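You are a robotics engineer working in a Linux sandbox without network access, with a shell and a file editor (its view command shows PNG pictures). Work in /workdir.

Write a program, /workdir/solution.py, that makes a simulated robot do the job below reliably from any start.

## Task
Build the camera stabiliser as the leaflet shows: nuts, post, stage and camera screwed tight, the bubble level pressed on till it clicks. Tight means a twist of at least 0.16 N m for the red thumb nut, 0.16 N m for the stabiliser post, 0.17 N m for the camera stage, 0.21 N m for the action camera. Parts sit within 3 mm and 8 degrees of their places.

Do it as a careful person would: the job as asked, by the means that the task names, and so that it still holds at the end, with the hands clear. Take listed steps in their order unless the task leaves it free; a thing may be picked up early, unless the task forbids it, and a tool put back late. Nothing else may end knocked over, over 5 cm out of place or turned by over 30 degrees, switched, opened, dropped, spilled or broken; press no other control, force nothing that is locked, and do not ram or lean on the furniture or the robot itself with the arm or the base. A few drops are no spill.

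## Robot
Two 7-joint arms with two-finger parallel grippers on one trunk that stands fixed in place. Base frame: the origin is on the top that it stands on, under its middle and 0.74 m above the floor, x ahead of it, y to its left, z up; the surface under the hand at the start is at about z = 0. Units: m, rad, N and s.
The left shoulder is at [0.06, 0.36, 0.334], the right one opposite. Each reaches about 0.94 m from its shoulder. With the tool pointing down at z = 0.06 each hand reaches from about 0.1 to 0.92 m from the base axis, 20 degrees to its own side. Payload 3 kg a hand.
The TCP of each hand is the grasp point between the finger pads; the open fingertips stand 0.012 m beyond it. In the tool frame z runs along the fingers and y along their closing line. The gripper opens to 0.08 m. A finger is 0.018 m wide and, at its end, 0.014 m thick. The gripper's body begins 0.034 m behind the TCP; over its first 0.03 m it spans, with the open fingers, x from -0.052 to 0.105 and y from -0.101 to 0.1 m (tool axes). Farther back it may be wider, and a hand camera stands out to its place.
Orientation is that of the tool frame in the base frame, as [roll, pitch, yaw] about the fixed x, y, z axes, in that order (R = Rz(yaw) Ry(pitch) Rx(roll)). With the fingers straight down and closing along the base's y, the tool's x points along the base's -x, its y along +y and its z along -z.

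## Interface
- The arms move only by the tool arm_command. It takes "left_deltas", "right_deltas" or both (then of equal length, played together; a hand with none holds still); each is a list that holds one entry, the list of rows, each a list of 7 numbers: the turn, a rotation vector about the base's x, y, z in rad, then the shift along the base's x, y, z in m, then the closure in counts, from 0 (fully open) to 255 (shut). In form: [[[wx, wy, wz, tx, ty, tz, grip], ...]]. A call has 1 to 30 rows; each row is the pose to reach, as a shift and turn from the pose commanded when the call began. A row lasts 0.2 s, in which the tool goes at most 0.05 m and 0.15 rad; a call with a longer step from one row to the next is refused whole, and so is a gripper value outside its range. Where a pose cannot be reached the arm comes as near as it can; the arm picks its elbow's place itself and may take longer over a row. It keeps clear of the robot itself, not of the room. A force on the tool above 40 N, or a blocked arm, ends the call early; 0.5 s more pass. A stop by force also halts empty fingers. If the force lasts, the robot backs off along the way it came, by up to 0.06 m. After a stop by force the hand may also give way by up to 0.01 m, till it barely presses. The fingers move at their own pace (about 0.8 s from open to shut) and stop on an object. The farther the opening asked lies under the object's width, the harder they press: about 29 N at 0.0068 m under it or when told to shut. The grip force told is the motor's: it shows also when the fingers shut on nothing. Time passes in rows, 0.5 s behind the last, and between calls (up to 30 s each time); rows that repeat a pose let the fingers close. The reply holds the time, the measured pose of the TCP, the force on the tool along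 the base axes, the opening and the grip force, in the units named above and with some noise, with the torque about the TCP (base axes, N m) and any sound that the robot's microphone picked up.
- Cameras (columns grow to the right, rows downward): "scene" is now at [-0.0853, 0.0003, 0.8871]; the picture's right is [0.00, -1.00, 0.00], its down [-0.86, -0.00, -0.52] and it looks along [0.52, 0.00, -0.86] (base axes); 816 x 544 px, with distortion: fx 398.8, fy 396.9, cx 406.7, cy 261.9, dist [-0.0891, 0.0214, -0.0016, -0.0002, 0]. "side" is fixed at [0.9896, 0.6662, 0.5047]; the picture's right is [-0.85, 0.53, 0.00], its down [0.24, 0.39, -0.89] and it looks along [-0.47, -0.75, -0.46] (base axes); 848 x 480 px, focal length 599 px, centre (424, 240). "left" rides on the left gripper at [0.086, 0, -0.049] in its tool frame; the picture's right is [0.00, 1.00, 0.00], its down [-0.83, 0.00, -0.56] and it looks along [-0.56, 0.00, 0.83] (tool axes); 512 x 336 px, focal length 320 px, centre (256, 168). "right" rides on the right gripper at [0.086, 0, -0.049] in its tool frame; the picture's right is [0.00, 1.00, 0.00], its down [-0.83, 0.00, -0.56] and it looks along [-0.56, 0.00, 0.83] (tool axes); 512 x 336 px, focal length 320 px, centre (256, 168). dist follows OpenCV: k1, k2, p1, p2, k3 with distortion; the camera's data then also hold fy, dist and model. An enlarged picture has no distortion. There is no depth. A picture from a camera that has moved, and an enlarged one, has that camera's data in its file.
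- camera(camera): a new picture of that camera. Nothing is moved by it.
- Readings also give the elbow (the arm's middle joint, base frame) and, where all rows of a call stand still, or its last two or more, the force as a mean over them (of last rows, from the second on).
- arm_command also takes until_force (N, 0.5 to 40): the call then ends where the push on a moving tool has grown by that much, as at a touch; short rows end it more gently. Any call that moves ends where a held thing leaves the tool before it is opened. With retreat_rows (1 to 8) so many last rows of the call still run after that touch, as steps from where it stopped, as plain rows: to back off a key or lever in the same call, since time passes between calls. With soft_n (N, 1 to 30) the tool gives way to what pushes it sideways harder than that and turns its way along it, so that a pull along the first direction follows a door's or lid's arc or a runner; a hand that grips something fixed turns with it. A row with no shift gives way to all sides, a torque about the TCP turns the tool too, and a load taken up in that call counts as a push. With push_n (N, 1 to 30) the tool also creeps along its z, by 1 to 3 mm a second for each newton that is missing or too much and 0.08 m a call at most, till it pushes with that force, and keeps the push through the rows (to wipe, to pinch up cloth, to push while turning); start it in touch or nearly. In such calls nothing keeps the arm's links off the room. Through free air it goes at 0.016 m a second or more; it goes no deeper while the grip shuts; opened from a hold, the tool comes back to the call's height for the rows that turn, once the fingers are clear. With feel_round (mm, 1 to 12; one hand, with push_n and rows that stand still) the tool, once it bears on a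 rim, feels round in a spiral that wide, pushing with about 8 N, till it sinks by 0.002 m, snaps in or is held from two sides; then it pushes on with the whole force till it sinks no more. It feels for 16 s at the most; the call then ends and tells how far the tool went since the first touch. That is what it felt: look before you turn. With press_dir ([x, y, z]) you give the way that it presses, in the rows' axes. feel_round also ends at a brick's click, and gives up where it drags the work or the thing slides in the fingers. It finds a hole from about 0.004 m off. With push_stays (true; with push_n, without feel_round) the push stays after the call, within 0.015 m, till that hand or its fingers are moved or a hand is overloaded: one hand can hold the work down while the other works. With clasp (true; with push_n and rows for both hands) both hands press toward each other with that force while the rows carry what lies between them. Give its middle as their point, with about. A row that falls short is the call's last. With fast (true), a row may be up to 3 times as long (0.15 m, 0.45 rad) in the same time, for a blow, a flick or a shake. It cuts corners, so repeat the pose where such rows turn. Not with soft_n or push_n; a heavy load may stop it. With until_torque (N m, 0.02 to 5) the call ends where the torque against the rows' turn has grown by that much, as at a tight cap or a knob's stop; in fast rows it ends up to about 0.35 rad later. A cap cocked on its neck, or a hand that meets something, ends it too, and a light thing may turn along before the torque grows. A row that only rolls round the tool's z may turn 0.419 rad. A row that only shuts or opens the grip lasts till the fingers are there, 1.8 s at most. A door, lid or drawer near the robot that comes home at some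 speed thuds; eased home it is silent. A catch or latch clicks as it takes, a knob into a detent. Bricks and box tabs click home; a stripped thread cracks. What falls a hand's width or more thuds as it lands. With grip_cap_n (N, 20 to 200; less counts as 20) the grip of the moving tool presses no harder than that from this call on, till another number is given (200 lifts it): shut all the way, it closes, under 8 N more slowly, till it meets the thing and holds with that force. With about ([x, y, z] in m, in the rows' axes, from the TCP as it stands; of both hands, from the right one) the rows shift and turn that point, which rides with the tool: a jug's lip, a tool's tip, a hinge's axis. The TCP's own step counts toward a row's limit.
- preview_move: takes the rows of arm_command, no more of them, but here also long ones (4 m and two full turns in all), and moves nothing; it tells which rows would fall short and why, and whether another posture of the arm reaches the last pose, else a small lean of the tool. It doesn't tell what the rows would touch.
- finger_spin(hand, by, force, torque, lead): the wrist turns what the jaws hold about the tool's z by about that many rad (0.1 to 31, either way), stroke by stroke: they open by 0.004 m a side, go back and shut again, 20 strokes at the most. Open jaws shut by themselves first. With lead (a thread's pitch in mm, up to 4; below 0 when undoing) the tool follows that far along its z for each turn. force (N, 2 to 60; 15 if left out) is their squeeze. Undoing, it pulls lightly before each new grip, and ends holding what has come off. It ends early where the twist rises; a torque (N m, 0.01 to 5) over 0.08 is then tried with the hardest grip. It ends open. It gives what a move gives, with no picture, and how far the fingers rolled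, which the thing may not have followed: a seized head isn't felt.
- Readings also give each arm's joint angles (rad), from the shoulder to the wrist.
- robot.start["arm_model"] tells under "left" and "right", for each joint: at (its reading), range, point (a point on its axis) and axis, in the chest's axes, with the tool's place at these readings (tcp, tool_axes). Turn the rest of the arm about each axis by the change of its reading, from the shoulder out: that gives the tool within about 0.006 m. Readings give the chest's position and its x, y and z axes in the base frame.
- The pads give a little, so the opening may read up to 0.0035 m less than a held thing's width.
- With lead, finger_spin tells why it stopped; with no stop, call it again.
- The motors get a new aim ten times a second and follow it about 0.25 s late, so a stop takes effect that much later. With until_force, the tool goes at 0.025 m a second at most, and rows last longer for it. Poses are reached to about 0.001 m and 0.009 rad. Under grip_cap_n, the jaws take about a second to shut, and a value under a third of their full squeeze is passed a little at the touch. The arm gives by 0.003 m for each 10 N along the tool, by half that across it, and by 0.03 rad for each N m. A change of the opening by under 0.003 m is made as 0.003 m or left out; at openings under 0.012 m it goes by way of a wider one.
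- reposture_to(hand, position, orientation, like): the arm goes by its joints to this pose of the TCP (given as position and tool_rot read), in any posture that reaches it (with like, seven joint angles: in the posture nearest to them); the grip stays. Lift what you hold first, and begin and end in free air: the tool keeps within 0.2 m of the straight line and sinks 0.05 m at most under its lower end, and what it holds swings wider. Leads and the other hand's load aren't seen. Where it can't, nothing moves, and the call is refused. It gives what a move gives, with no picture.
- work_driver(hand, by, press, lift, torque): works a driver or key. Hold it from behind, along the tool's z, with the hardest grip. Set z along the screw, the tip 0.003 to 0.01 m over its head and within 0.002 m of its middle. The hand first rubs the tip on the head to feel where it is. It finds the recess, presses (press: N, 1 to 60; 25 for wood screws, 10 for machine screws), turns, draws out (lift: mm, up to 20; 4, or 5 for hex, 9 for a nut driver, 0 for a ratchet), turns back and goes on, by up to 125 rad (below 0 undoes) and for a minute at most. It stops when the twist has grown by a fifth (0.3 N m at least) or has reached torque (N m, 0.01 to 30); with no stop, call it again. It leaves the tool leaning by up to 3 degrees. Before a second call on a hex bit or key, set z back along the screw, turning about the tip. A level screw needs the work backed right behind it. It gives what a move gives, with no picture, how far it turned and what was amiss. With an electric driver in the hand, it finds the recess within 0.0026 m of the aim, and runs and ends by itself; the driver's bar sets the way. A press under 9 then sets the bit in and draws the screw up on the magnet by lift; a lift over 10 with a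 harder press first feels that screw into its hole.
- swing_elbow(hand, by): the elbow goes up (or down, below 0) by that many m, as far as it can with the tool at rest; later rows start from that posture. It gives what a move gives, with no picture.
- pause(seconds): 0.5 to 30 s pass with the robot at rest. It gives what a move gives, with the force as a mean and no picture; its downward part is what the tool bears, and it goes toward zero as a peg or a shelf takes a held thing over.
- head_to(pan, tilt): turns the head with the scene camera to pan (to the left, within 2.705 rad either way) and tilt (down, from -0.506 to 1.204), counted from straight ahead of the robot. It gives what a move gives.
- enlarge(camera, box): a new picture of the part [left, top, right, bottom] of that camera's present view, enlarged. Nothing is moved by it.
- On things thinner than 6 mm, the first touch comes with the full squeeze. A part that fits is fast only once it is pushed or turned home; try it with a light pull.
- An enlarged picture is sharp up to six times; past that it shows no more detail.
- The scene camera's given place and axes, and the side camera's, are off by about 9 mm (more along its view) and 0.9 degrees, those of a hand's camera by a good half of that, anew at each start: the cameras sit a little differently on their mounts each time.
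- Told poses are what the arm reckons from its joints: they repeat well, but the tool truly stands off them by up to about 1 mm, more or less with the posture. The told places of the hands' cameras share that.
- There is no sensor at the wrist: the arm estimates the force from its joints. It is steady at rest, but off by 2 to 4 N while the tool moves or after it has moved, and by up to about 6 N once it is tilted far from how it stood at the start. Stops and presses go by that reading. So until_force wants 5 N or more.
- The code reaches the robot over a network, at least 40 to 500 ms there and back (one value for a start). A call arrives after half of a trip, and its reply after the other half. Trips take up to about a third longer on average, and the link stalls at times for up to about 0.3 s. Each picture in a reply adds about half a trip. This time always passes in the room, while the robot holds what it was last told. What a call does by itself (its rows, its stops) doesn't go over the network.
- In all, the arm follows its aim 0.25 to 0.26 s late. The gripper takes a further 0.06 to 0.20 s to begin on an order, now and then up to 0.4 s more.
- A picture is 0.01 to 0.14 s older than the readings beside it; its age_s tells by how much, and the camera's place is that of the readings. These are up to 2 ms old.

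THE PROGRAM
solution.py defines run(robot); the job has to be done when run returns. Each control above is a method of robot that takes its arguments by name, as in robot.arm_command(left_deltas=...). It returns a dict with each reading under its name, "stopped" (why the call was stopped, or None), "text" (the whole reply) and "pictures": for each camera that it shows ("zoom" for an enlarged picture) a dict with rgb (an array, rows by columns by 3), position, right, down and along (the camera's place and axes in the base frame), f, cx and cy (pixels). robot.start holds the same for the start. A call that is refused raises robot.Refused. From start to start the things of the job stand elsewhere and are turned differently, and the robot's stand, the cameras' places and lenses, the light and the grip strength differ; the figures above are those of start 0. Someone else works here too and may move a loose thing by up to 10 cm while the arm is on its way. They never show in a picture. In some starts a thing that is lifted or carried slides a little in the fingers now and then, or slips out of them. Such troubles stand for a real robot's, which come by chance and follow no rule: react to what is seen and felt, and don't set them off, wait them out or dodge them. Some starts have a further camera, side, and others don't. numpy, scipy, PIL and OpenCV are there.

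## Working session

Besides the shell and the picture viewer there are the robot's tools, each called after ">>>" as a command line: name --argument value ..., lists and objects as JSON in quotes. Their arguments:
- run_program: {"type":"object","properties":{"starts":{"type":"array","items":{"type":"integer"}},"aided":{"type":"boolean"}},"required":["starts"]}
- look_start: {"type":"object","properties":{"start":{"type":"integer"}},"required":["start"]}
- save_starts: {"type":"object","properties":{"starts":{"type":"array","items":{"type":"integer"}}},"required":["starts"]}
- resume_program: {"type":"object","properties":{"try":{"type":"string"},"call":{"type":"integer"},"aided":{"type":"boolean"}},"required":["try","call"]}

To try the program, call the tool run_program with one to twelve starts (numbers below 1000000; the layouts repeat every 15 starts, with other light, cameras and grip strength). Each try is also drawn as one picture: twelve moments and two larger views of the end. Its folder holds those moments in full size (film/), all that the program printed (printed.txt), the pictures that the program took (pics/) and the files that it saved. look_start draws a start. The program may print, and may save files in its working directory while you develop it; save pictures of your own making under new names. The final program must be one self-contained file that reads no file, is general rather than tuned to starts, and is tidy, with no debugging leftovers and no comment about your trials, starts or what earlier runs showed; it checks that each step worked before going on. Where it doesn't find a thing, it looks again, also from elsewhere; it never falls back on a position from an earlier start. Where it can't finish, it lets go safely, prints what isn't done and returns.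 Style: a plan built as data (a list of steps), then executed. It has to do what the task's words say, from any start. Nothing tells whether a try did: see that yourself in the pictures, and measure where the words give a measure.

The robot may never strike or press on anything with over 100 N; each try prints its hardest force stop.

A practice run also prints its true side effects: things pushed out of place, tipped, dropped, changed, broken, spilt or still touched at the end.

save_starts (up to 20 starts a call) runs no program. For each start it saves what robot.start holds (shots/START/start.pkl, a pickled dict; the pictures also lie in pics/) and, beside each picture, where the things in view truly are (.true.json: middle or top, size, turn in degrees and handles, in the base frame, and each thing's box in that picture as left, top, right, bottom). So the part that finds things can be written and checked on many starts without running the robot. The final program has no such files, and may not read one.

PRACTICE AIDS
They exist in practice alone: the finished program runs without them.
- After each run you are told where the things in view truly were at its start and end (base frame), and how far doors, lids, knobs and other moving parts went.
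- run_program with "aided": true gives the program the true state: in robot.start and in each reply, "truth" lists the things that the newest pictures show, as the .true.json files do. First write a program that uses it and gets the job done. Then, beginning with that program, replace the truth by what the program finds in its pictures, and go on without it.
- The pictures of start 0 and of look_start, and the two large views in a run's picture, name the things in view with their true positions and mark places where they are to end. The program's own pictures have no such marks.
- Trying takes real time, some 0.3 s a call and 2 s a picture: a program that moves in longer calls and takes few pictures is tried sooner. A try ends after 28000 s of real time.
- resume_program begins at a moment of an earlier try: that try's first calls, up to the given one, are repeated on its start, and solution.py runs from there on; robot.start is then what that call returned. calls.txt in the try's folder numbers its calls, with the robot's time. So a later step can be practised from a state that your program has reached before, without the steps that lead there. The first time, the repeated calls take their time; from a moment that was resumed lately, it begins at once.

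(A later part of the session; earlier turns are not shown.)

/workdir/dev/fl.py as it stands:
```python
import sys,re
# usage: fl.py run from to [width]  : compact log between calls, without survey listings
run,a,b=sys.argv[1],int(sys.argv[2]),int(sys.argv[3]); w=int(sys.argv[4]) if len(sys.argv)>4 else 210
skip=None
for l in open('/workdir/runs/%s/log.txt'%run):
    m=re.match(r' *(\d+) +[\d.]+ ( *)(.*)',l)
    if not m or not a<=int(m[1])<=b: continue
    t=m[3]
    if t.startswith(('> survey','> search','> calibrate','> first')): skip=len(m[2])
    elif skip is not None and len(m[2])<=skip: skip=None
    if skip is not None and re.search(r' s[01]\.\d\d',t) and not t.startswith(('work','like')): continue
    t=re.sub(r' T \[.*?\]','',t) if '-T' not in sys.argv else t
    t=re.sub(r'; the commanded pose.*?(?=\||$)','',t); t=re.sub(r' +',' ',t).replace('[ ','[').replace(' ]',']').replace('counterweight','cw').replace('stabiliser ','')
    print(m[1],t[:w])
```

```bash
cd /workdir; cat tmp/dry020.txt | cut -c1-900; python dev/fl.py 021_start20 588 720 180 | grep -v "^[0-9]* work\|likeness" | head -190; grep "=== STEP" runs/021_start20/log.txt
```

```text
020_start15 -> 527,-179/t0 r:nut@329,-240/t90 lean20 m18 -> 545,-242/t90 r:nut@545,-242/t90 lean0 m18 -> 545,-242/t90 r:nut@545,-242/t90 lean0 m18 -> 545,-242/t90 r:nut@545,-242/t90 lean0 m18 -> 545,-242/t90 !! screw on a thumb nut: found no way to take the red thumb nut !! screw on a thumb nut: no red thumb nut is to be seen !! screw on a thumb nut: no red thumb nut is to be seen !! screw on a thumb nut: no red thumb nut is to be seen !! screw on a thumb nut: no red thumb nut is to be seen !! screw on a thumb nut: no red thumb nut is to be seen | left 11 elbow 0.52 0.37 cpu 16
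020_start16 !! put on a large counterweight: found no way to take the large counterweight !! put on a large counterweight: no large counterweight is to be seen !! put on a large counterweight: no large counterweight is to be seen !! put on a large counterweight: no large counterweight is to be seen !! put on a large counterweight: no large counterweight is to be seen !! put on a large counterweight: no large counterweight is to be seen | left 15 elbow 0.43 0.64 cpu 4
020_start17 r:hand@291,260/t87 lean0 m18 [handle yaw 15 tool [-0.3  1.  -0. ]] Traceback (most recent call last):
  File "/workdir/dev/dry.py", line 62, in <module>
    try: J.carry_out()
         ~~~~~~~~~~~^^
  File "/workdir/tmp/all.py", line 1842, in carry_out
    step.action(self, step)
    ~~~~~~~~~~~^^^^^^^^^^^^
  File "/workdir/tmp/all.py", line 1771, in slide_on
    self.mount(step, self.push_down, 2.2 * MM)
    ~~~~~~~~~~^^^^^^^^^^^^^^^^^^^^^^^^^^^^^^^^
  File "/workdir/tmp/all.py", line 1704, in mount
    felt_home = self.drive(arm, step, drive_home, self.thread_on(arm, step), False)
                                                  ~~~~~~~~~~~~~~^^^^^^^^^^^
  File "/workdir/dev/dry.py", line 33, in thread_on
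    return _t(s,arm,st)
  File "/workdir/tmp/all.py", line 1627, in thread_on
    tip, home = self.line_up(arm, step)
                ~~~~~~~~~~~~^^^^^^^^^^^
  File "/workdir/tmp/all.py", line 1614, in line_up
    part = self.eyes.relate(part, arm.pose.p)
  File "/workdir/tmp/all.py", line 1383, in relate
    view = self.from_head((part.centre + bench.foot.centre) / 2, 0.36)
  File "/workdir/tmp/all.py", line 1174, in from_head
    return self.head.snap(self.head_pose, centre + np.outer((-0.5, 0.5), Y * width))
           ~~~~~~~~~~~~~~^^^^^^^^^^^^^^^^^^^^^^^^^^^^^^^^^^^^^^^^^^^^^^^^^^^^^^^^^^^
  File "/workdir/tmp/all.py", line 929, in snap
    local = (told @ self.mount).local(points)
             ~~~~~^~~~~~~~~~~~
TypeError: unsupported operand type(s) for @: 'NoneType' and 'Pose'
 | left 7 elbow 0.39 0.37 cpu 26
/workdir/tmp/all.py:976: UserWarning: Gimbal lock detected. Setting third angle to zero since it is not possible to uniquely determine all angles.
  reply = self.robot.arm_command(**{f"{self.side}_deltas": [rows]}, **options)
020_start18 -> 577,307/t0 r:hand@282,242/t80 lean10 m4 -> 533,-202/t90 r:hand@533,-202/t90 lean0 m10 [handle yaw -15 tool [ 0.3  1.  -0. ]] Traceback (most recent call last):
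  File "/workdir/dev/dry.py", line 62, in <module>
    try: J.carry_out()
         ~~~~~~~~~~~^^
  File "/workdir/tmp/all.py", line 1842, in carry_out
    step.action(self, step)
    ~~~~~~~~~~~^^^^^^^^^^^^
  File "/workdir/tmp/all.py", line 1771, in slide_on
    self.mount(step, self.push_down, 2.2 * MM)
    ~~~~~~~~~~^^^^^^^^^^^^^^^^^^^^^^^^^^^^^^^^
  File "/workdir/tmp/all.py", line 1704, in mount
    felt_home = self.drive(arm, step, drive_home, self.thread_on(arm, step), False)
                                                  ~~~~~~~~~~~~~~^^^^^^^^^^^
  File "/workdir/dev/dry.py", line 33, in thread_on
    return _t(s,arm,st)
  File "/workdir/tmp/all.py", line 1627, in thread_on
    tip, home = self.line_up(arm, step)
                ~~~~~~~~~~~~^^^^^^^^^^^
  File "/workdir/tmp/all.py", line 1614, in line_up
    part = self.eyes.relate(part, arm.pose.p)
  File "/workdir/tmp/all.py", line 1383, in relate
    view = self.from_head((part.centre + bench.foot.centre) / 2, 0.36)
  File "/workdir/tmp/all.py", line 1174, in from_head
    return self.head.snap(self.head_pose, centre + np.outer((-0.5, 0.5), Y * width))
           ~~~~~~~~~~~~~~^^^^^^^^^^^^^^^^^^^^^^^^^^^^^^^^^^^^^^^^^^^^^^^^^^^^^^^^^^^
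  File "/workdir/tmp/all.py", line 929, in snap
    local = (told @ self.mount).local(points)
             ~~~~~^~~~~~~~~~~~
TypeError: unsupported operand type(s) for @: 'NoneType' and 'Pose'
 | left 7 elbow 0.44 0.36 cpu 22
020_start19 r:coun@572,-354/t39 lean39 m4 -> 561,308/t0 -> 590,234/t0 l:ring@376,325/t0 lean0 m4 l:hand@304,242/t87 lean20 m18 -> 426,-231/t90 r:hand@426,-231/t90 lean10 m18 [handle yaw -15 tool [ 0.3  1.  -0.2]] Traceback (most recent call last):
  File "/workdir/dev/dry.py", line 62, in <module>
    try: J.carry_out()
         ~~~~~~~~~~~^^
  File "/workdir/tmp/all.py", line 1842, in carry_out
    step.action(self, step)
    ~~~~~~~~~~~^^^^^^^^^^^^
  File "/workdir/tmp/all.py", line 1771, in slide_on
    self.mount(step, self.push_down, 2.2 * MM)
    ~~~~~~~~~~^^^^^^^^^^^^^^^^^^^^^^^^^^^^^^^^
  File "/workdir/tmp/all.py", line 1704, in mount
    felt_home = self.drive(arm, step, drive_home, self.thread_on(arm, step), False)
                                                  ~~~~~~~~~~~~~~^^^^^^^^^^^
  File "/workdir/dev/dry.py", line 33, in thread_on
    return _t(s,arm,st)
  File "/workdir/tmp/all.py", line 1627, in thread_on
    tip, home = self.line_up(arm, step)
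                ~~~~~~~~~~~~^^^^^^^^^^^
  File "/workdir/tmp/all.py", line 1614, in line_up
    part = self.eyes.relate(part, arm.pose.p)
  File "/workdir/tmp/all.py", line 1383, in relate
    view = self.from_head((part.centre + bench.foot.centre) / 2, 0.36)
  File "/workdir/tmp/all.py", line 1174, in from_head
    return self.head.snap(self.head_pose, centre + np.outer((-0.5, 0.5), Y * width))
           ~~~~~~~~~~~~~~^^^^^^^^^^^^^^^^^^^^^^^^^^^^^^^^^^^^^^^^^^^^^^^^^^^^^^^^^^^
  File "/workdir/tmp/all.py", line 929, in snap
    local = (told @ self.mount).local(points)
             ~~~~~^~~~~~~~~~~~
TypeError: unsupported operand type(s) for @: 'NoneType' and 'Pose'
 | left 7 elbow 0.53 0.36 cpu 33
020_start20 -> 561,220/t0 l:hand@293,152/t90 lean10 m4 -> 427,-231/t90 r:hand@427,-231/t90 lean0 m18 -> 547,-246/t90 r:hand@547,-246/t90 lean0 m18 [handle yaw -15 tool [ 0.3  1.  -0. ]] Traceback (most recent call last):
  File "/workdir/dev/dry.py", line 62, in <module>
    try: J.carry_out()
         ~~~~~~~~~~~^^
  File "/workdir/tmp/all.py", line 1842, in carry_out
    step.action(self, step)
    ~~~~~~~~~~~^^^^^^^^^^^^
  File "/workdir/tmp/all.py", line 1771, in slide_on
    self.mount(step, self.push_down, 2.2 * MM)
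    ~~~~~~~~~~^^^^^^^^^^^^^^^^^^^^^^^^^^^^^^^^
  File "/workdir/tmp/all.py", line 1704, in mount
    felt_home = self.drive(arm, step, drive_home, self.thread_on(arm, step), False)
                                                  ~~~~~~~~~~~~~~^^^^^^^^^^^
  File "/workdir/dev/dry.py", line 33, in thread_on
    return _t(s,arm,st)
  File "/workdir/tmp/all.py", line 1627, in thread_on
    tip, home = self.line_up(arm, step)
                ~~~~~~~~~~~~^^^^^^^^^^^
  File "/workdir/tmp/all.py", line 1614, in line_up
    part = self.eyes.relate(part, arm.pose.p)
  File "/workdir/tmp/all.py", line 1383, in relate
    view = self.from_head((part.centre + bench.foot.centre) / 2, 0.36)
  File "/workdir/tmp/all.py", line 1174, in from_head
    return self.head.snap(self.head_pose, centre + np.outer((-0.5, 0.5), Y * width))
           ~~~~~~~~~~~~~~^^^^^^^^^^^^^^^^^^^^^^^^^^^^^^^^^^^^^^^^^^^^^^^^^^^^^^^^^^^
  File "/workdir/tmp/all.py", line 929, in snap
    local = (told @ self.mount).local(points)
             ~~~~~^~~~~~~~~~~~
TypeError: unsupported operand type(s) for @: 'NoneType' and 'Pose'
 | left 7 elbow 0.48 0.45 cpu 17
020_start21 -> 529,196/t0 l:hand@549,87/t90 lean5 m4 [handle yaw 165 tool [-0.3 -1.   0. ]] Traceback (most recent call last):
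  File "/workdir/dev/dry.py", line 62, in <module>
    try: J.carry_out()
         ~~~~~~~~~~~^^
  File "/workdir/tmp/all.py", line 1842, in carry_out
    step.action(self, step)
    ~~~~~~~~~~~^^^^^^^^^^^^
  File "/workdir/tmp/all.py", line 1771, in slide_on
    self.mount(step, self.push_down, 2.2 * MM)
    ~~~~~~~~~~^^^^^^^^^^^^^^^^^^^^^^^^^^^^^^^^
  File "/workdir/tmp/all.py", line 1704, in mount
    felt_home = self.drive(arm, step, drive_home, self.thread_on(arm, step), False)
                                                  ~~~~~~~~~~~~~~^^^^^^^^^^^
  File "/workdir/dev/dry.py", line 33, in thread_on
    return _t(s,arm,st)
  File "/workdir/tmp/all.py", line 1627, in thread_on
    tip, home = self.line_up(arm, step)
                ~~~~~~~~~~~~^^^^^^^^^^^
  File "/workdir/tmp/all.py", line 1614, in line_up
    part = self.eyes.relate(part, arm.pose.p)
  File "/workdir/tmp/all.py", line 1383, in relate
    view = self.from_head((part.centre + bench.foot.centre) / 2, 0.36)
  File "/workdir/tmp/all.py", line 1174, in from_head
    return self.head.snap(self.head_pose, centre + np.outer((-0.5, 0.5), Y * width))
           ~~~~~~~~~~~~~~^^^^^^^^^^^^^^^^^^^^^^^^^^^^^^^^^^^^^^^^^^^^^^^^^^^^^^^^^^^
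  File "/workdir/tmp/all.py", line 929, in snap
    local = (told @ self.mount).local(points)
             ~~~~~^~~~~~~~~~~~
TypeError: unsupported operand type(s) for @: 'NoneType' and 'Pose'
 | left 7 elbow 0.52 0.49 cpu 18
020_start22 r:nut@460,-264/t89 lean60 m18 -> 529,-190/t0 r:hand@288,285/t89 lean10 m18 -> 487,-102/t90 l:hand@487,-102/t90 lean0 m10 [handle yaw -165 tool [ 0.3 -1.   0. ]] Traceback (most recent call last):
  File "/workdir/dev/dry.py", line 62, in <module>
    try: J.carry_out()
         ~~~~~~~~~~~^^
  File "/workdir/tmp/all.py", line 1842, in carry_out
    step.action(self, step)
    ~~~~~~~~~~~^^^^^^^^^^^^
  File "/workdir/tmp/all.py", line 1771, in slide_on
    self.mount(step, self.push_down, 2.2 * MM)
    ~~~~~~~~~~^^^^^^^^^^^^^^^^^^^^^^^^^^^^^^^^
  File "/workdir/tmp/all.py", line 1704, in mount
    felt_home = self.drive(arm, step, drive_home, self.thread_on(arm, step), False)
                                                  ~~~~~~~~~~~~~~^^^^^^^^^^^
  File "/workdir/dev/dry.py", line 33, in thread_on
    return _t(s,arm,st)
  File "/workdir/tmp/all.py", line 1627, in thread_on
    tip, home = self.line_up(arm, step)
                ~~~~~~~~~~~~^^^^^^^^^^^
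  File "/workdir/tmp/all.py", line 1614, in line_up
    part = self.eyes.relate(part, arm.pose.p)
  File "/workdir/tmp/all.py", line 1383, in relate
    view = self.from_head((part.centre + bench.foot.centre) / 2, 0.36)
  File "/workdir/tmp/all.py", line 1174, in from_head
    return self.head.snap(self.head_pose, centre + np.outer((-0.5, 0.5), Y * width))
           ~~~~~~~~~~~~~~^^^^^^^^^^^^^^^^^^^^^^^^^^^^^^^^^^^^^^^^^^^^^^^^^^^^^^^^^^^
  File "/workdir/tmp/all.py", line 929, in snap
    local = (told @ self.mount).local(points)
             ~~~~~^~~~~~~~~~~~
TypeError: unsupported operand type(s) for @: 'NoneType' and 'Pose'
 | left 7 elbow 0.39 0.38 cpu 20
020_start23 !! put on a large counterweight: found no way to take the large counterweight !! put on a large counterweight: no large counterweight is to be seen !! put on a large counterweight: no large counterweight is to be seen !! put on a large counterweight: no large counterweight is to be seen !! put on a large counterweight: no large counterweight is to be seen !! put on a large counterweight: no large counterweight is to be seen | left 15 elbow 0.56 0.37 cpu 10
020_start25 -> 609,171/t0 l:hand@510,173/t90 lean1 m10 [handle yaw 15 tool [ 0.3 -1.   0. ]] Traceback (most recent call last):
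  File "/workdir/dev/dry.py", line 62, in <module>
    try: J.carry_out()
         ~~~~~~~~~~~^^
  File "/workdir/tmp/all.py", line 1842, in carry_out
    step.action(self, step)
    ~~~~~~~~~~~^^^^^^^^^^^^
  File "/workdir/tmp/all.py", line 1771, in slide_on
    self.mount(step, self.push_down, 2.2 * MM)
    ~~~~~~~~~~^^^^^^^^^^^^^^^^^^^^^^^^^^^^^^^^
  File "/workdir/tmp/all.py", line 1704, in mount
    felt_home = self.drive(arm, step, drive_home, self.thread_on(arm, step), False)
                                                  ~~~~~~~~~~~~~~^^^^^^^^^^^
  File "/workdir/dev/dry.py", line 33, in thread_on
    return _t(s,arm,st)
  File "/workdir/tmp/all.py", line 1627, in thread_on
    tip, home = self.line_up(arm, step)
                ~~~~~~~~~~~~^^^^^^^^^^^
  File "/workdir/tmp/all.py", line 1614, in line_up
    part = self.eyes.relate(part, arm.pose.p)
  File "/workdir/tmp/all.py", line 1383, in relate
    view = self.from_head((part.centre + bench.foot.centre) / 2, 0.36)
  File "/workdir/tmp/all.py", line 1174, in from_head
    return self.head.snap(self.head_pose, centre + np.outer((-0.5, 0.5), Y * width))
           ~~~~~~~~~~~~~~^^^^^^^^^^^^^^^^^^^^^^^^^^^^^^^^^^^^^^^^^^^^^^^^^^^^^^^^^^^
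  File "/workdir/tmp/all.py", line 929, in snap
    local = (told @ self.mount).local(points)
             ~~~~~^~~~~~~~~~~~
TypeError: unsupported operand type(s) for @: 'NoneType' and 'Pose'
 | left 7 elbow 0.48 0.49 cpu 23
588 === STEP 14 point the handle ahead wall 2366
589 . r n3 g0 p [460.5 54.5 380.6] yaw -59.8 tilt 0.1 F [1.2, 0.1, -2.1] gap 79.8 gf 0 el 0.65 q 
590 . r repo n1 g0 p [360. -620.4 360.2] yaw -34.5 tilt 0.2 F [1.6, 0.0, -0.5] gap 79.8 gf 0 el 0.65 q 
590 > take_hold left gimbal handle
590 > grip left gimbal handle 
591 . l n16 g108 p [492.8 -3.7 218.9] yaw -0.9 tilt 0.4 F [-1.2, -0.4, -2.1] gap 46.2 gf 0 el 0.63 q [0.3 0.2 0.4 2.1 -0.1 0.8 0.8] 
593 . l n1 g108 p [493.1 -2.9 209.6] yaw -0.4 tilt 0.3 F [-0.7, -1.2, -1.9] gap 46.2 gf 0 el 0.63 q 
594 . l n5 g108 _force=8 p [493. -3.1 164.6] yaw -0.4 tilt 0.4 F [-0.2, -0.5, -0.6] gap 46.2 gf 0 el 0.61 q 
595 . l n1 g255 p [493.2 -3. 164.8] yaw -0.4 tilt 0.4 F [0.3, -1.0, -0.5] gap 30.0 gf 37 el 0.61 q 
595 grasp [493.1 -3.8 164.] yaw 178.9 tilt 180.0 gap 46 margin 10 cost 0.49 load [-0.3 0. 16.7] yaw 104.9 tilt 179.6
596 . l n2 g255 torque=0.3 p [493.1 -2.9 164.8] yaw 15.3 tilt 0.3 F [0.1, -0.3, -1.0] gap 30.0 gf 37 el 0.61 q 
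597 . l n1 g121 p [493.2 -2.9 164.7] yaw 15.3 tilt 0.3 F [0.6, 0.0, -1.1] gap 42.2 gf 0 el 0.61 q 
598 . l n3 g121 p [493. -2.3 219.7] yaw 15.3 tilt 0.3 F [-0.1, -0.9, -3.2] gap 42.2 gf 0 el 0.63 q 
598 > sight left gimbal handle
599 . l n7 g0 p [436.3 28.5 332.1] yaw -30.3 tilt 0.1 F [0.6, -0.9, -2.3] gap 80.0 gf 0 el 0.66 q 
600 height 1000.0 gimbal handle [492.7 -2.7 148.8] yaw 86.5 tilt 0.0 s0.49 | err [2.7 0.6 2.8] true yaw 87.0 tilt 4 foot foot [492.7 -2.7 12.] yaw 89.5 tilt 0.0 s0.00 | err [-0.3 0.3 -
600 > take_hold left gimbal handle
600 > grip left gimbal handle 
601 . l n5 g108 p [492.3 -3.1 219.3] yaw -3.6 tilt 0.2 F [0.0, -0.4, -2.0] gap 46.0 gf 0 el 0.63 q 
603 . l n1 g108 p [493.1 -3.1 209.4] yaw -3.6 tilt 0.2 F [-1.6, 0.3, -1.7] gap 46.0 gf 0 el 0.62 q 
604 . l n5 g108 _force=8 p [492.8 -2.8 164.4] yaw -3.6 tilt 0.2 F [0.7, -0.9, -2.3] gap 46.0 gf 0 el 0.61 q 
605 . l n1 g255 p [493. -2.9 164.7] yaw -3.6 tilt 0.1 F [0.2, -0.6, -2.0] gap 31.4 gf 37 el 0.61 q 
605 grasp [492.7 -2.7 164.] yaw 176.5 tilt 180.0 gap 46 margin 10 cost 0.49 load [-0.6 0. 16.6] yaw 90.0 tilt 179.9
606 . l n1 g255 torque=0.3 p [493. -2.9 164.7] yaw -0.5 tilt 0.0 F [-0.5, -1.4, -2.2] gap 31.4 gf 36 el 0.61 q 
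607 . l n1 g116 p [493. -2.9 164.7] yaw -0.5 tilt 0.1 F [-0.2, -0.7, -2.4] gap 43.3 gf 0 el 0.61 q 
608 . l n3 g116 p [493.4 -3.3 220.1] yaw -0.5 tilt 0.0 F [-0.3, -2.0, -2.9] gap 43.3 gf 0 el 0.63 q 
608 > sight left gimbal handle
609 . l n5 g0 p [435.6 29.8 332.1] yaw -30.1 tilt 0.5 F [-0.4, -1.9, -3.3] gap 80.0 gf 0 el 0.66 q 
610 height 1000.0 gimbal handle [493. -2.6 148.9] yaw 89.7 tilt 0.0 s0.49 | err [2.9 0.2 2.9] true yaw 90.0 tilt 4 foot foot [492.9 -2.6 12.] yaw 89.5 tilt 0.0 s0.00 | err [-0.1 0.4 -0
610 === STEP 15 put on the collar wall 2433
610 > fetch 
610 > examine left top collar
611 . l n8 g0 p [541. 221.3 126.4] yaw -0.0 tilt 0.1 F [0.3, -1.0, -1.8] gap 80.0 gf 0 el 0.62 q 
613 . l n13 g0 p [560.6 219.7 93.5] yaw -90.0 tilt 0.3 F [-0.8, -0.5, -1.7] gap 80.0 gf 0 el 0.60 q [-0.1 0.4 0.4 2.3 -0.3 0.5 -1.1] 
614 top collar [561.2 220.9 12.] yaw 0.5 tilt 0.0 s0.65 | err [0.2 0.9 -0.5] true yaw 37.0 tilt 0
614 > grip left top collar 
615 . l n2 g127 p [561.2 220.9 81.1] yaw -89.9 tilt 0.3 F [0.4, -1.2, -0.7] gap 40.1 gf 0 el 0.60 q 
617 . l n1 g127 p [560.7 220.3 71.3] yaw -89.9 tilt 0.2 F [0.5, -0.7, -0.4] gap 40.1 gf 0 el 0.59 q 
618 . l n5 g127 _force=8 p [561.1 220.7 26.9] yaw -89.9 tilt 0.2 F [-1.1, -1.0, -0.5] gap 40.1 gf 0 el 0.56 q 
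619 . l n1 g255 p [561. 221. 27.] yaw -89.6 tilt 0.3 F [-1.0, -1.0, -1.3] gap 25.1 gf 37 el 0.56 q 
619 grasp [561.2 220.9 26.] yaw 90.5 tilt 180.0 gap 40 margin 18 cost 0.26 load [-0.4 0. 14.9] yaw 89.9 tilt 179.7
619 > lift left top collar
621 . l n3 g255 p [560.8 220.9 46.4] yaw -89.6 tilt 0.3 F [-1.0, -0.1, -3.9] gap 25.1 gf 37 el 0.57 q 
622 . l n2 g255 p [560.2 220.8 81.1] yaw -89.5 tilt 0.3 F [0.0, -0.9, -4.5] gap 25.1 gf 38 el 0.59 q 
622 illusion [0.7 0. -1.5] [0. 0.3 0.] known [-0.4 0.4 14.9] yaw 89.9 tilt 179.8
623 . l n8 g255 p [492.5 -2.9 249.3] yaw -45.6 tilt 0.5 F [0.3, -1.1, -3.2] gap 25.1 gf 37 el 0.63 q 
623 > thread_on left 
623 > line_up left 
624 tip [492.4 -2.8 189.] home [491.8 -2.7 183.] yaw 134.4 tilt 179.5 load [-0.6 0.5 15.] yaw 89.9 tilt 179.5 foot [492.5 -2.8 12.] yaw 89.5 tilt 0.0
625 . l n5 g255 p [492.1 -2.6 207.5] yaw -45.6 tilt 0.7 F [0.2, -0.7, -2.3] gap 25.1 gf 37 el 0.62 q 
626 . l n5 g255 _force=8 p [491.8 -2.7 183.5] yaw -45.6 tilt 0.7 F [-0.3, -0.2, -2.4] gap 25.1 gf 37 el 0.62 q 
627 . l n1 g136 p [491.7 -2.7 183.3] yaw -45.6 tilt 0.7 F [-0.7, -0.4, -2.8] gap 37.0 gf 0 el 0.62 q 
628 . l n3 g136 p [491.7 -2.4 238.5] yaw -45.6 tilt 0.7 F [-1.2, -1.6, -3.2] gap 37.0 gf 0 el 0.63 q 
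628 > sight left top collar
629 . l n11 g0 p [489.2 -5.4 258.3] yaw 30.1 tilt 0.0 F [-0.4, -0.3, -2.7] gap 80.0 gf 0 el 0.64 q [0.3 0.1 0.4 2.1 -0.1 0.9 1.3] 
630 height 1000.0 top collar [492.7 -2.5 168.8] yaw 89.4 tilt 0.0 s0.52 | err [-0.3 0.5 0.3] true yaw 81.0 tilt 4 foot foot [492.6 -2.3 12.] yaw 89.4 tilt 0.0 s0.00 | err [-0.4 0.7 -0.
630 === STEP 16 screw on the stage wall 2485
630 > fetch 
630 > examine left camera stage
631 . l n7 g0 p [435.5 202.1 149.] yaw -0.2 tilt 0.1 F [-0.1, -0.5, -2.2] gap 80.0 gf 0 el 0.65 q 
633 . l n13 g0 p [465.6 209.6 116.] yaw -90.2 tilt 0.2 F [-1.1, -0.6, -2.9] gap 80.0 gf 0 el 0.64 q [0.1 0.1 0.3 2.6 -0.1 0.4 -1.2] 
634 camera stage [465.7 201.7 12.] yaw -0.9 tilt 0.0 s0.70 | err [-0.3 0.7 0.] true yaw 66.0 tilt 0
634 > grip left camera stage 
635 . l n11 g57 p [465.4 201.7 84.3] yaw -16.1 tilt 0.1 F [-1.1, -2.1, -2.7] gap 61.9 gf 0 el 0.63 q [0.3 0.2 0.1 2.6 -0.1 0.3 0.1] 
637 . l n1 g57 p [465.7 201.8 75.] yaw -16.1 tilt 0.1 F [0.4, -1.4, -2.2] gap 61.9 gf 0 el 0.62 q 
638 . l n5 g57 _force=8 p [465.8 201.5 29.8] yaw -16.1 tilt 0.1 F [0.6, -1.2, -2.0] gap 61.9 gf 0 el 0.60 q 
639 . l n1 g255 p [465.6 201.3 29.9] yaw -16.2 tilt 0.0 F [0.6, -1.2, -1.9] gap 46.7 gf 37 el 0.60 q 
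639 grasp [465.7 201.7 29.] yaw 164.1 tilt 180.0 gap 62 margin 18 cost 0.00 load [-0.2 0. 17.6] yaw 164.8 tilt 180.0
639 > lift left camera stage
641 . l n3 g255 p [465.7 201. 49.6] yaw -16.1 tilt 0.1 F [0.5, -1.1, -2.4] gap 46.7 gf 37 el 0.61 q 
642 . l n2 g255 p [466. 201.5 84.8] yaw -16.1 tilt 0.1 F [0.5, -0.4, -4.0] gap 46.7 gf 36 el 0.63 q 
642 illusion [0.4 0. -1.] [0. -0.3 0.] known [-0.2 0.4 17.6] yaw 164.8 tilt 180.0
643 . l n9 g255 p [492.1 -3.1 251.9] yaw -16.1 tilt 0.1 F [0.1, -0.3, -2.6] gap 46.7 gf 37 el 0.63 q [0.4 0.1 0.3 2.1 -0. 0.9 0.4] 
644 . l n4 g255 p [492.6 -3. 251.8] yaw 68.1 tilt 0.2 F [0.6, -0.6, -3.8] gap 46.7 gf 37 el 0.63 q 
644 > thread_on left 
644 > line_up left 
645 tip [492.8 -2.3 189.] home [493.1 -2.5 196.8] yaw -111.3 tilt 179.7 load [-0.2 0.3 17.3] yaw 164.8 tilt 179.7 foot [492.9 -2.5 12.] yaw 89.5 tilt 0.0
646 . l n5 g255 p [492.5 -2.9 210.2] yaw 68.7 tilt 0.2 F [0.6, 0.6, -2.3] gap 46.7 gf 37 el 0.63 q 
647 . l n4 g255 p [493.7 -1.9 209.9] yaw 68.7 tilt 0.2 F [1.9, -0.3, -2.5] gap 46.7 gf 37 el 0.63 q 
648 . l n4 g255 p [492.7 -3. 210.1] yaw 68.7 tilt 0.2 F [0.1, -0.6, -1.3] gap 46.7 gf 37 el 0.63 q 
649 . l n3 g255 _force=8 p [492.3 -3.5 200.9] yaw 68.6 tilt 0.2 F [1.6, -1.6, 0.2] gap 46.7 gf 37 el 0.62 q stopped in row 3: F was asked
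649 > turn_tight left 
650 . l n30 g255 torque=0.3 p [492.3 -3.5 200.8] yaw 51.5 tilt 0.2 F [-1.5, 0.1, -1.5] gap 46.7 gf 37 el 0.62 q [0.5 0.2 0.2 2.1 -0.1 0.8 1.6] stopped in row 3: T; 
651 . l n7 g255 torque=0.3 p [492.2 -3.3 200.7] yaw 28.9 tilt 0.2 F [0.0, -0.9, -1.5] gap 46.7 gf 37 el 0.62 q 
652 . l n1 g67 p [492.2 -3.3 200.7] yaw 28.9 tilt 0.2 F [0.5, -0.6, -1.6] gap 58.7 gf 0 el 0.62 q 
653 . l n1 g67 p [492.2 -3.3 200.7] yaw 28.9 tilt 0.2 F [0.4, -0.7, -1.5] gap 58.7 gf 0 el 0.62 q 
654 . l n2 g67 p [491.9 -3.6 200.4] yaw 67.8 tilt 0.1 F [-0.8, -1.5, -3.5] gap 58.7 gf 0 el 0.62 q 
655 . l n1 g255 p [492.2 -3.5 200.4] yaw 67.5 tilt 0.1 F [-0.3, -1.8, -3.5] gap 46.7 gf 37 el 0.62 q 
656 . l n14 g255 torque=0.3 p [492.7 -3.3 199.2] yaw 117.6 tilt 0.2 F [0.3, -1.2, -2.2] gap 46.7 gf 37 el 0.62 q [-0.1 0.3 0.8 2.1 -0.3 0.8 -3.3] 
657 . l n1 g67 p [492.7 -3.3 199.2] yaw 117.8 tilt 0.1 F [-0.1, -0.9, -2.4] gap 58.7 gf 0 el 0.62 q 
658 . l n1 g67 p [492.7 -3.3 199.2] yaw 117.8 tilt 0.1 F [-0.1, -0.8, -2.4] gap 58.7 gf 0 el 0.62 q 
659 . l n13 g67 p [492.4 -3.5 199.2] yaw 57.6 tilt 0.1 F [0.2, -0.1, -2.4] gap 58.7 gf 0 el 0.62 q [0.5 0.2 0.2 2.1 -0.1 0.8 1.7] 
660 . l n1 g255 p [492.6 -3.3 199.3] yaw 57.1 tilt 0.1 F [0.1, 0.0, -1.9] gap 46.9 gf 37 el 0.62 q 
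661 . l n30 g255 torque=0.3 p [492.6 -3.2 199.3] yaw 50.8 tilt 0.0 F [0.1, -1.7, -3.4] gap 46.9 gf 36 el 0.62 q [0.5 0.2 0.2 2.1 -0.1 0.8 1.6] stopped in row 4: T; 
662 . l n7 g255 torque=0.3 p [492.5 -3.2 199.2] yaw 32.7 tilt 0.0 F [0.7, -0.3, -2.3] gap 46.9 gf 37 el 0.62 q stopped in row 6: T; 
662 felt True
663 . l n1 g67 p [492.5 -3.1 199.2] yaw 32.7 tilt 0.0 F [0.8, -0.2, -2.5] gap 58.9 gf 0 el 0.62 q 
664 . l n3 g67 p [492.6 -3.1 254.6] yaw 32.7 tilt 0.0 F [0.3, 0.1, -2.5] gap 58.9 gf 0 el 0.64 q 
664 > sight left camera stage
665 . l n6 g0 p [478.5 -3.5 295.1] yaw 0.3 tilt 0.1 F [-0.2, -0.5, -2.8] gap 80.0 gf 0 el 0.65 q 
666 height 1000.0 camera stage [492.7 -2.8 181.9] yaw 89.6 tilt 0.0 s0.52 | err [-0.3 0.2 -0.1] true yaw 136.0 tilt 0 foot foot [492.6 -2.7 12.] yaw 89.6 tilt 0.0 s0.00 | err [0.6 0.3 
666 > take_hold left camera stage
666 > grip left camera stage 
667 . l n2 g57 p [492.8 -2.9 254.3] yaw -0.2 tilt 0.1 F [-0.3, -0.4, -2.9] gap 61.9 gf 0 el 0.64 q 
669 . l n1 g57 p [492.9 -2.9 244.3] yaw -0.2 tilt 0.1 F [-0.1, -1.2, -2.6] gap 61.9 gf 0 el 0.63 q 
670 . l n5 g57 _force=8 p [492.6 -2.6 198.5] yaw -0.2 tilt 0.1 F [0.7, 0.2, -0.5] gap 61.9 gf 0 el 0.62 q 
671 . l n1 g255 p [492.7 -2.9 198.9] yaw -0.2 tilt 0.1 F [0.6, -0.3, -0.7] gap 46.7 gf 37 el 0.62 q 
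671 grasp [492.7 -2.8 198.9] yaw 179.6 tilt 180.0 gap 62 margin 18 cost 0.00 load [-0.1 0. 17.] yaw 90.2 tilt 179.9
671 > turn_tight left 
672 . l n1 g255 _force=8 p [492.8 -3.1 198.8] yaw -0.2 tilt 0.1 F [-0.4, 0.5, 3.3] gap 46.7 gf 37 el 0.62 q 
673 . l n30 g255 torque=0.3 p [492.9 -3.5 198.8] yaw -102.9 tilt 0.1 F [-1.8, 1.2, 2.5] gap 46.7 gf 37 el 0.62 q [0.3 0.2 0.4 2.1 -0.1 0.8 -1.] 
674 . l n30 g255 torque=0.3 p [493. -3.6 198.4] yaw 154.4 tilt 0.2 F [-1.0, 0.3, 3.2] gap 46.7 gf 37 el 0.62 q [0. 0.3 0.7 2.1 -0.3 0.8 -2.7] 
675 . l n11 g255 torque=0.3 p [493. -3.4 198.3] yaw 116.4 tilt 0.1 F [-0.5, -2.1, -0.4] gap 46.7 gf 37 el 0.62 q [-0.1 0.3 0.8 2.1 -0.3 0.8 -3.3] 
676 . l n1 g67 p [493. -3.1 196.5] yaw 116.4 tilt 0.1 F [-0.2, -1.6, -2.9] gap 58.7 gf 0 el 0.61 q 
677 . l n1 g67 p [493.1 -3.2 196.6] yaw 116.4 tilt 0.1 F [-0.3, -1.5, -2.9] gap 58.7 gf 0 el 0.61 q 
678 . l n13 g67 p [492.5 -3.1 196.1] yaw 58.2 tilt 0.0 F [0.4, -0.3, -2.4] gap 58.7 gf 0 el 0.62 q [0.6 0.2 0.1 2.1 -0. 0.8 1.7] 
679 . l n1 g255 p [493.1 -3.1 196.4] yaw 57.8 tilt 0.1 F [1.0, -0.4, -2.3] gap 47.9 gf 37 el 0.62 q 
680 . l n30 g255 torque=0.3 p [493.1 -3.4 196.1] yaw -44.3 tilt 0.1 F [0.8, -2.0, -2.3] gap 47.9 gf 37 el 0.62 q [0.4 0.2 0.3 2.1 -0.1 0.8 0.] 
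681 . l n30 g255 torque=0.3 p [492.4 -3.1 195.9] yaw -146.7 tilt 0.0 F [-0.6, -1.7, -5.1] gap 47.9 gf 37 el 0.62 q [0.2 0.3 0.6 2.1 -0.2 0.8 -1.7] 
682 . l n28 g255 torque=0.3 p [492.6 -2.8 195.7] yaw 144.1 tilt 0.1 F [-0.1, -0.2, -2.1] gap 47.9 gf 37 el 0.62 q [-0. 0.3 0.7 2.1 -0.3 0.8 -2.9] stopped in row 21: T; 
683 . l n7 g255 torque=0.3 p [492.6 -2.8 195.6] yaw 121.1 tilt 0.0 F [0.1, -0.1, 0.1] gap 47.9 gf 37 el 0.61 q 
684 . l n1 g67 p [492.5 -3.2 194.5] yaw 121.1 tilt 0.0 F [0.5, -0.3, -2.0] gap 58.9 gf 0 el 0.61 q 
685 . l n1 g67 p [492.5 -2.9 195.6] yaw 121.1 tilt 0.0 F [1.0, -0.4, -2.3] gap 58.9 gf 0 el 0.61 q 
686 . l n13 g67 p [492.8 -3.1 195.7] yaw 58.1 tilt 0.2 F [0.8, -0.7, -2.1] gap 58.9 gf 0 el 0.62 q [0.6 0.2 0.1 2.1 -0. 0.8 1.7] 
687 . l n1 g255 p [492.7 -3.1 195.7] yaw 57.9 tilt 0.2 F [0.6, -0.6, -1.9] gap 47.7 gf 37 el 0.62 q 
688 . l n30 g255 torque=0.3 p [492.8 -3.3 195.3] yaw -44.5 tilt 0.2 F [-0.2, -1.3, -1.9] gap 47.7 gf 37 el 0.62 q [0.4 0.2 0.3 2.1 -0.1 0.8 0.] 
689 . l n30 g255 torque=0.3 p [492.5 -3.4 195.1] yaw -100.8 tilt 0.1 F [0.0, -1.3, -3.0] gap 47.7 gf 37 el 0.62 q [0.3 0.3 0.5 2.1 -0.2 0.8 -0.9] stopped in row 17: T; 
690 . l n7 g255 torque=0.3 p [492.5 -3.4 195.1] yaw -102.6 tilt 0.1 F [-0.2, -1.4, -4.2] gap 47.7 gf 37 el 0.62 q stopped in row 3: T; 
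690 felt True
691 . l n1 g64 p [492.5 -3.4 195.1] yaw -102.6 tilt 0.1 F [-0.3, -1.5, -4.2] gap 59.7 gf 0 el 0.62 q 
692 . l n3 g64 p [492.6 -3.6 250.3] yaw -102.6 tilt 0.1 F [-0.2, 0.2, -4.0] gap 59.7 gf 0 el 0.63 q 
692 > sight left camera stage
693 . l n14 g0 p [479.5 -3.1 293.4] yaw 0.5 tilt 0.1 F [1.5, -0.9, -2.2] gap 79.6 gf 0 el 0.64 q [0.3 0.1 0.4 2.1 -0. 1. 0.7] 
694 height 1000.0 camera stage [493. -2.7 179.5] yaw 89.4 tilt 0.0 s0.52 | err [-0. 0.3 0.5] true yaw 156.0 tilt 0 foot foot [492.9 -2.5 12.] yaw 89.4 tilt 0.0 s0.00 | err [-0.1 0.5 -0
694 === STEP 17 screw on the camera wall 2913
694 > fetch 
694 > examine left action camera
695 . l n9 g0 p [321.9 295.6 171.2] yaw 0.2 tilt 14.9 F [1.1, -1.8, -3.1] gap 79.6 gf 0 el 0.66 q [0.1 -0.4 0.1 2.9 0.1 0.9 0.1] 
697 . l n30 g0 p [360.9 248. 180.2] yaw 127.7 tilt 0.5 F [-0.6, -0.3, -2.6] gap 79.6 gf 0 el 0.65 q [0.8 -0.5 -0.6 2.9 -0.4 0.7 -3.4] 
698 . l n2 g0 p [361.7 246.4 181.1] yaw 120.2 tilt 0.1 F [-0.1, -0.2, -2.5] gap 79.6 gf 0 el 0.64 q 
699 action camera [336.6 270.1 33.4] yaw -173.2 tilt 89.6 s0.69 | err [-0.5 7.3 1.9] true yaw 7.0 tilt 90
699 cpu examine 9
699 > restage left action camera
700 . l n6 g0 p [361.5 247.2 380.1] yaw 120.3 tilt 0.0 F [0.3, -0.2, -2.8] gap 79.6 gf 0 el 0.60 q 
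701 . l repo n1 g0 p [360.1 620.2 360.1] yaw 34.4 tilt 0.1 F [-0.7, -1.7, -3.2] gap 79.6 gf 0 el 0.65 q 
701 > examine right action camera
702 . r n22 g0 p [291.5 296.2 171.9] yaw 0.1 tilt 0.1 F [0.4, -0.5, -1.5] gap 79.8 gf 0 el 0.52 q [0.7 0.7 0.7 1.6 -0.5 1. 1.5] 
704 . r n13 g0 p [330.4 271.3 149.1] yaw 90.1 tilt 0.2 F [0.7, 0.5, -0.3] gap 79.8 gf 0 el 0.50 q [0.5 0.9 0.9 1.6 -0.8 1. 0.] 
705 FAILED the two views of the action camera do not agree
705 FAILED the two views of the action camera do not agree
705 cpu fetch 15
705 > free_hands
706 . r n1 g0 p [330.2 271.4 149.2] yaw 90.0 tilt 0.2 F [0.7, 0.5, -0.4] gap 79.8 gf 0 el 0.50 q 
707 . r n3 g0 p [330.3 271.8 203.7] yaw 90.0 tilt 0.2 F [0.3, 0.4, -0.3] gap 79.8 gf 0 el 0.52 q 
707 > survey
708 . r n5 g0 p [316. 237.1 380.1] yaw 90.0 tilt 0.2 F [0.5, 0.5, -2.4] gap 79.8 gf 0 el 0.59 q 
709 . r repo n1 g0 p [360.3 -620. 360.2] yaw -34.4 tilt 0.1 F [1.1, 0.6, -0.7] gap 79.8 gf 0 el 0.65 q 
711 === STEP 17 screw on the camera wall 2984
711 > fetch 
711 > examine left action camera
712 . l n10 g0 p [321.4 295. 172.] yaw 0.3 tilt 15.1 F [0.1, -0.9, -2.5] gap 79.6 gf 0 el 0.66 q [0.2 -0.4 0.1 2.9 0.1 0.9 0.1] 
714 . l n30 g0 p [360.2 248. 180.5] yaw 127.4 tilt 0.8 F [-0.1, -1.0, -2.1] gap 79.6 gf 0 el 0.65 q [0.9 -0.5 -0.6 2.9 -0.4 0.7 -3.4] 
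715 LIMIT
715 END left 3
  588    0.0  === STEP 14 point the handle ahead wall 2366
  610 1306.1  === STEP 15 put on the collar wall 2433
  630 1343.7  === STEP 16 screw on the stage wall 2485
  694 1512.0  === STEP 17 screw on the camera wall 2913
  711 1569.6  === STEP 17 screw on the camera wall 2984
```

```bash
cd /workdir; python dev/fl.py 021_start20 649 691 230 -T | grep " \. " | sed 's/ gf.*el [0-9.]*//; s/ q \[.*\]//' | cut -c1-170; cd runs/021_start20;  ls *.jpg | tail -8
```

```text
649 . l n3 g255 _force=8 p [492.3 -3.5 200.9] yaw 68.6 tilt 0.2 F [1.6, -1.6, 0.2] T [0.19, 0.02, -0.32] gap 46.7 q stopped in row 3: F was asked
650 . l n30 g255 torque=0.3 p [492.3 -3.5 200.8] yaw 51.5 tilt 0.2 F [-1.5, 0.1, -1.5] T [0.04, -0.15, -0.03] gap 46.7 stopped in row 3: T; 
651 . l n7 g255 torque=0.3 p [492.2 -3.3 200.7] yaw 28.9 tilt 0.2 F [0.0, -0.9, -1.5] T [0.07, 0.1, -0.1] gap 46.7 q 
652 . l n1 g67 p [492.2 -3.3 200.7] yaw 28.9 tilt 0.2 F [0.5, -0.6, -1.6] T [0.07, 0.1, -0.13] gap 58.7 q 
653 . l n1 g67 p [492.2 -3.3 200.7] yaw 28.9 tilt 0.2 F [0.4, -0.7, -1.5] T [0.08, 0.09, -0.12] gap 58.7 q 
654 . l n2 g67 p [491.9 -3.6 200.4] yaw 67.8 tilt 0.1 F [-0.8, -1.5, -3.5] T [0.31, -0.21, -0.16] gap 58.7 q 
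655 . l n1 g255 p [492.2 -3.5 200.4] yaw 67.5 tilt 0.1 F [-0.3, -1.8, -3.5] T [0.34, -0.13, -0.15] gap 46.7 q 
656 . l n14 g255 torque=0.3 p [492.7 -3.3 199.2] yaw 117.6 tilt 0.2 F [0.3, -1.2, -2.2] T [0.13, -0.26, -0.33] gap 46.7 
657 . l n1 g67 p [492.7 -3.3 199.2] yaw 117.8 tilt 0.1 F [-0.1, -0.9, -2.4] T [0.12, -0.29, -0.29] gap 58.7 q 
658 . l n1 g67 p [492.7 -3.3 199.2] yaw 117.8 tilt 0.1 F [-0.1, -0.8, -2.4] T [0.12, -0.29, -0.3] gap 58.7 q 
659 . l n13 g67 p [492.4 -3.5 199.2] yaw 57.6 tilt 0.1 F [0.2, -0.1, -2.4] T [0.1, 0.01, -0.43] gap 58.7 
660 . l n1 g255 p [492.6 -3.3 199.3] yaw 57.1 tilt 0.1 F [0.1, 0.0, -1.9] T [0.09, -0.03, -0.39] gap 46.9 q 
661 . l n30 g255 torque=0.3 p [492.6 -3.2 199.3] yaw 50.8 tilt 0.0 F [0.1, -1.7, -3.4] T [0.2, 0.07, -0.3] gap 46.9 stopped in row 4: T; 
662 . l n7 g255 torque=0.3 p [492.5 -3.2 199.2] yaw 32.7 tilt 0.0 F [0.7, -0.3, -2.3] T [0.12, -0.1, -0.13] gap 46.9 q stopped in row 6: T; 
663 . l n1 g67 p [492.5 -3.1 199.2] yaw 32.7 tilt 0.0 F [0.8, -0.2, -2.5] T [0.11, -0.1, -0.11] gap 58.9 q 
664 . l n3 g67 p [492.6 -3.1 254.6] yaw 32.7 tilt 0.0 F [0.3, 0.1, -2.5] T [-0.13, -0.16, -0.17] gap 58.9 q 
665 . l n6 g0 p [478.5 -3.5 295.1] yaw 0.3 tilt 0.1 F [-0.2, -0.5, -2.8] T [-0.1, -0.18, -0.33] gap 80.0 q 
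667 . l n2 g57 p [492.8 -2.9 254.3] yaw -0.2 tilt 0.1 F [-0.3, -0.4, -2.9] T [-0.06, -0.11, -0.1] gap 61.9 q 
669 . l n1 g57 p [492.9 -2.9 244.3] yaw -0.2 tilt 0.1 F [-0.1, -1.2, -2.6] T [0.01, -0.25, -0.12] gap 61.9 q 
670 . l n5 g57 _force=8 p [492.6 -2.6 198.5] yaw -0.2 tilt 0.1 F [0.7, 0.2, -0.5] T [-0.14, 0.05, -0.11] gap 61.9 q 
671 . l n1 g255 p [492.7 -2.9 198.9] yaw -0.2 tilt 0.1 F [0.6, -0.3, -0.7] T [-0.12, 0.05, -0.13] gap 46.7 q 
672 . l n1 g255 _force=8 p [492.8 -3.1 198.8] yaw -0.2 tilt 0.1 F [-0.4, 0.5, 3.3] T [-0.08, 0.09, -0.13] gap 46.7 q 
673 . l n30 g255 torque=0.3 p [492.9 -3.5 198.8] yaw -102.9 tilt 0.1 F [-1.8, 1.2, 2.5] T [0.07, 0.01, -0.25] gap 46.7 
674 . l n30 g255 torque=0.3 p [493. -3.6 198.4] yaw 154.4 tilt 0.2 F [-1.0, 0.3, 3.2] T [0.11, 0.0, -0.06] gap 46.7 
675 . l n11 g255 torque=0.3 p [493. -3.4 198.3] yaw 116.4 tilt 0.1 F [-0.5, -2.1, -0.4] T [0.29, -0.04, -0.19] gap 46.7 
676 . l n1 g67 p [493. -3.1 196.5] yaw 116.4 tilt 0.1 F [-0.2, -1.6, -2.9] T [0.24, -0.1, -0.16] gap 58.7 q 
677 . l n1 g67 p [493.1 -3.2 196.6] yaw 116.4 tilt 0.1 F [-0.3, -1.5, -2.9] T [0.24, -0.11, -0.15] gap 58.7 q 
678 . l n13 g67 p [492.5 -3.1 196.1] yaw 58.2 tilt 0.0 F [0.4, -0.3, -2.4] T [-0.01, 0.03, -0.22] gap 58.7 
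679 . l n1 g255 p [493.1 -3.1 196.4] yaw 57.8 tilt 0.1 F [1.0, -0.4, -2.3] T [-0.04, 0.12, -0.13] gap 47.9 q 
680 . l n30 g255 torque=0.3 p [493.1 -3.4 196.1] yaw -44.3 tilt 0.1 F [0.8, -2.0, -2.3] T [-0.03, -0.1, -0.26] gap 47.9 
681 . l n30 g255 torque=0.3 p [492.4 -3.1 195.9] yaw -146.7 tilt 0.0 F [-0.6, -1.7, -5.1] T [0.06, -0.29, -0.28] gap 47.9 
682 . l n28 g255 torque=0.3 p [492.6 -2.8 195.7] yaw 144.1 tilt 0.1 F [-0.1, -0.2, -2.1] T [0.07, -0.12, -0.14] gap 47.9 stopped in row 21: T; 
683 . l n7 g255 torque=0.3 p [492.6 -2.8 195.6] yaw 121.1 tilt 0.0 F [0.1, -0.1, 0.1] T [0.08, 0.09, -0.26] gap 47.9 q 
684 . l n1 g67 p [492.5 -3.2 194.5] yaw 121.1 tilt 0.0 F [0.5, -0.3, -2.0] T [0.0, 0.06, -0.2] gap 58.9 q 
685 . l n1 g67 p [492.5 -2.9 195.6] yaw 121.1 tilt 0.0 F [1.0, -0.4, -2.3] T [-0.04, 0.08, -0.25] gap 58.9 q 
686 . l n13 g67 p [492.8 -3.1 195.7] yaw 58.1 tilt 0.2 F [0.8, -0.7, -2.1] T [0.12, 0.08, 0.05] gap 58.9 
687 . l n1 g255 p [492.7 -3.1 195.7] yaw 57.9 tilt 0.2 F [0.6, -0.6, -1.9] T [0.1, 0.07, 0.05] gap 47.7 q 
688 . l n30 g255 torque=0.3 p [492.8 -3.3 195.3] yaw -44.5 tilt 0.2 F [-0.2, -1.3, -1.9] T [0.05, 0.01, -0.2] gap 47.7 
689 . l n30 g255 torque=0.3 p [492.5 -3.4 195.1] yaw -100.8 tilt 0.1 F [0.0, -1.3, -3.0] T [0.14, -0.02, -0.41] gap 47.7 stopped in row 17: T; 
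690 . l n7 g255 torque=0.3 p [492.5 -3.4 195.1] yaw -102.6 tilt 0.1 F [-0.2, -1.4, -4.2] T [0.16, -0.1, -0.41] gap 47.7 q stopped in row 3: T; 
691 . l n1 g64 p [492.5 -3.4 195.1] yaw -102.6 tilt 0.1 F [-0.3, -1.5, -4.2] T [0.15, -0.12, -0.18] gap 59.7 q 
v0671_17_grip.jpg
v0694_18_sight.jpg
v0699_19_examine.jpg
v0699_20_examine.jpg
v0705_21_failed_examine.jpg
v0705_22_failed_examine.jpg
v0711_23_survey.jpg
v0711_24_survey.jpg
```

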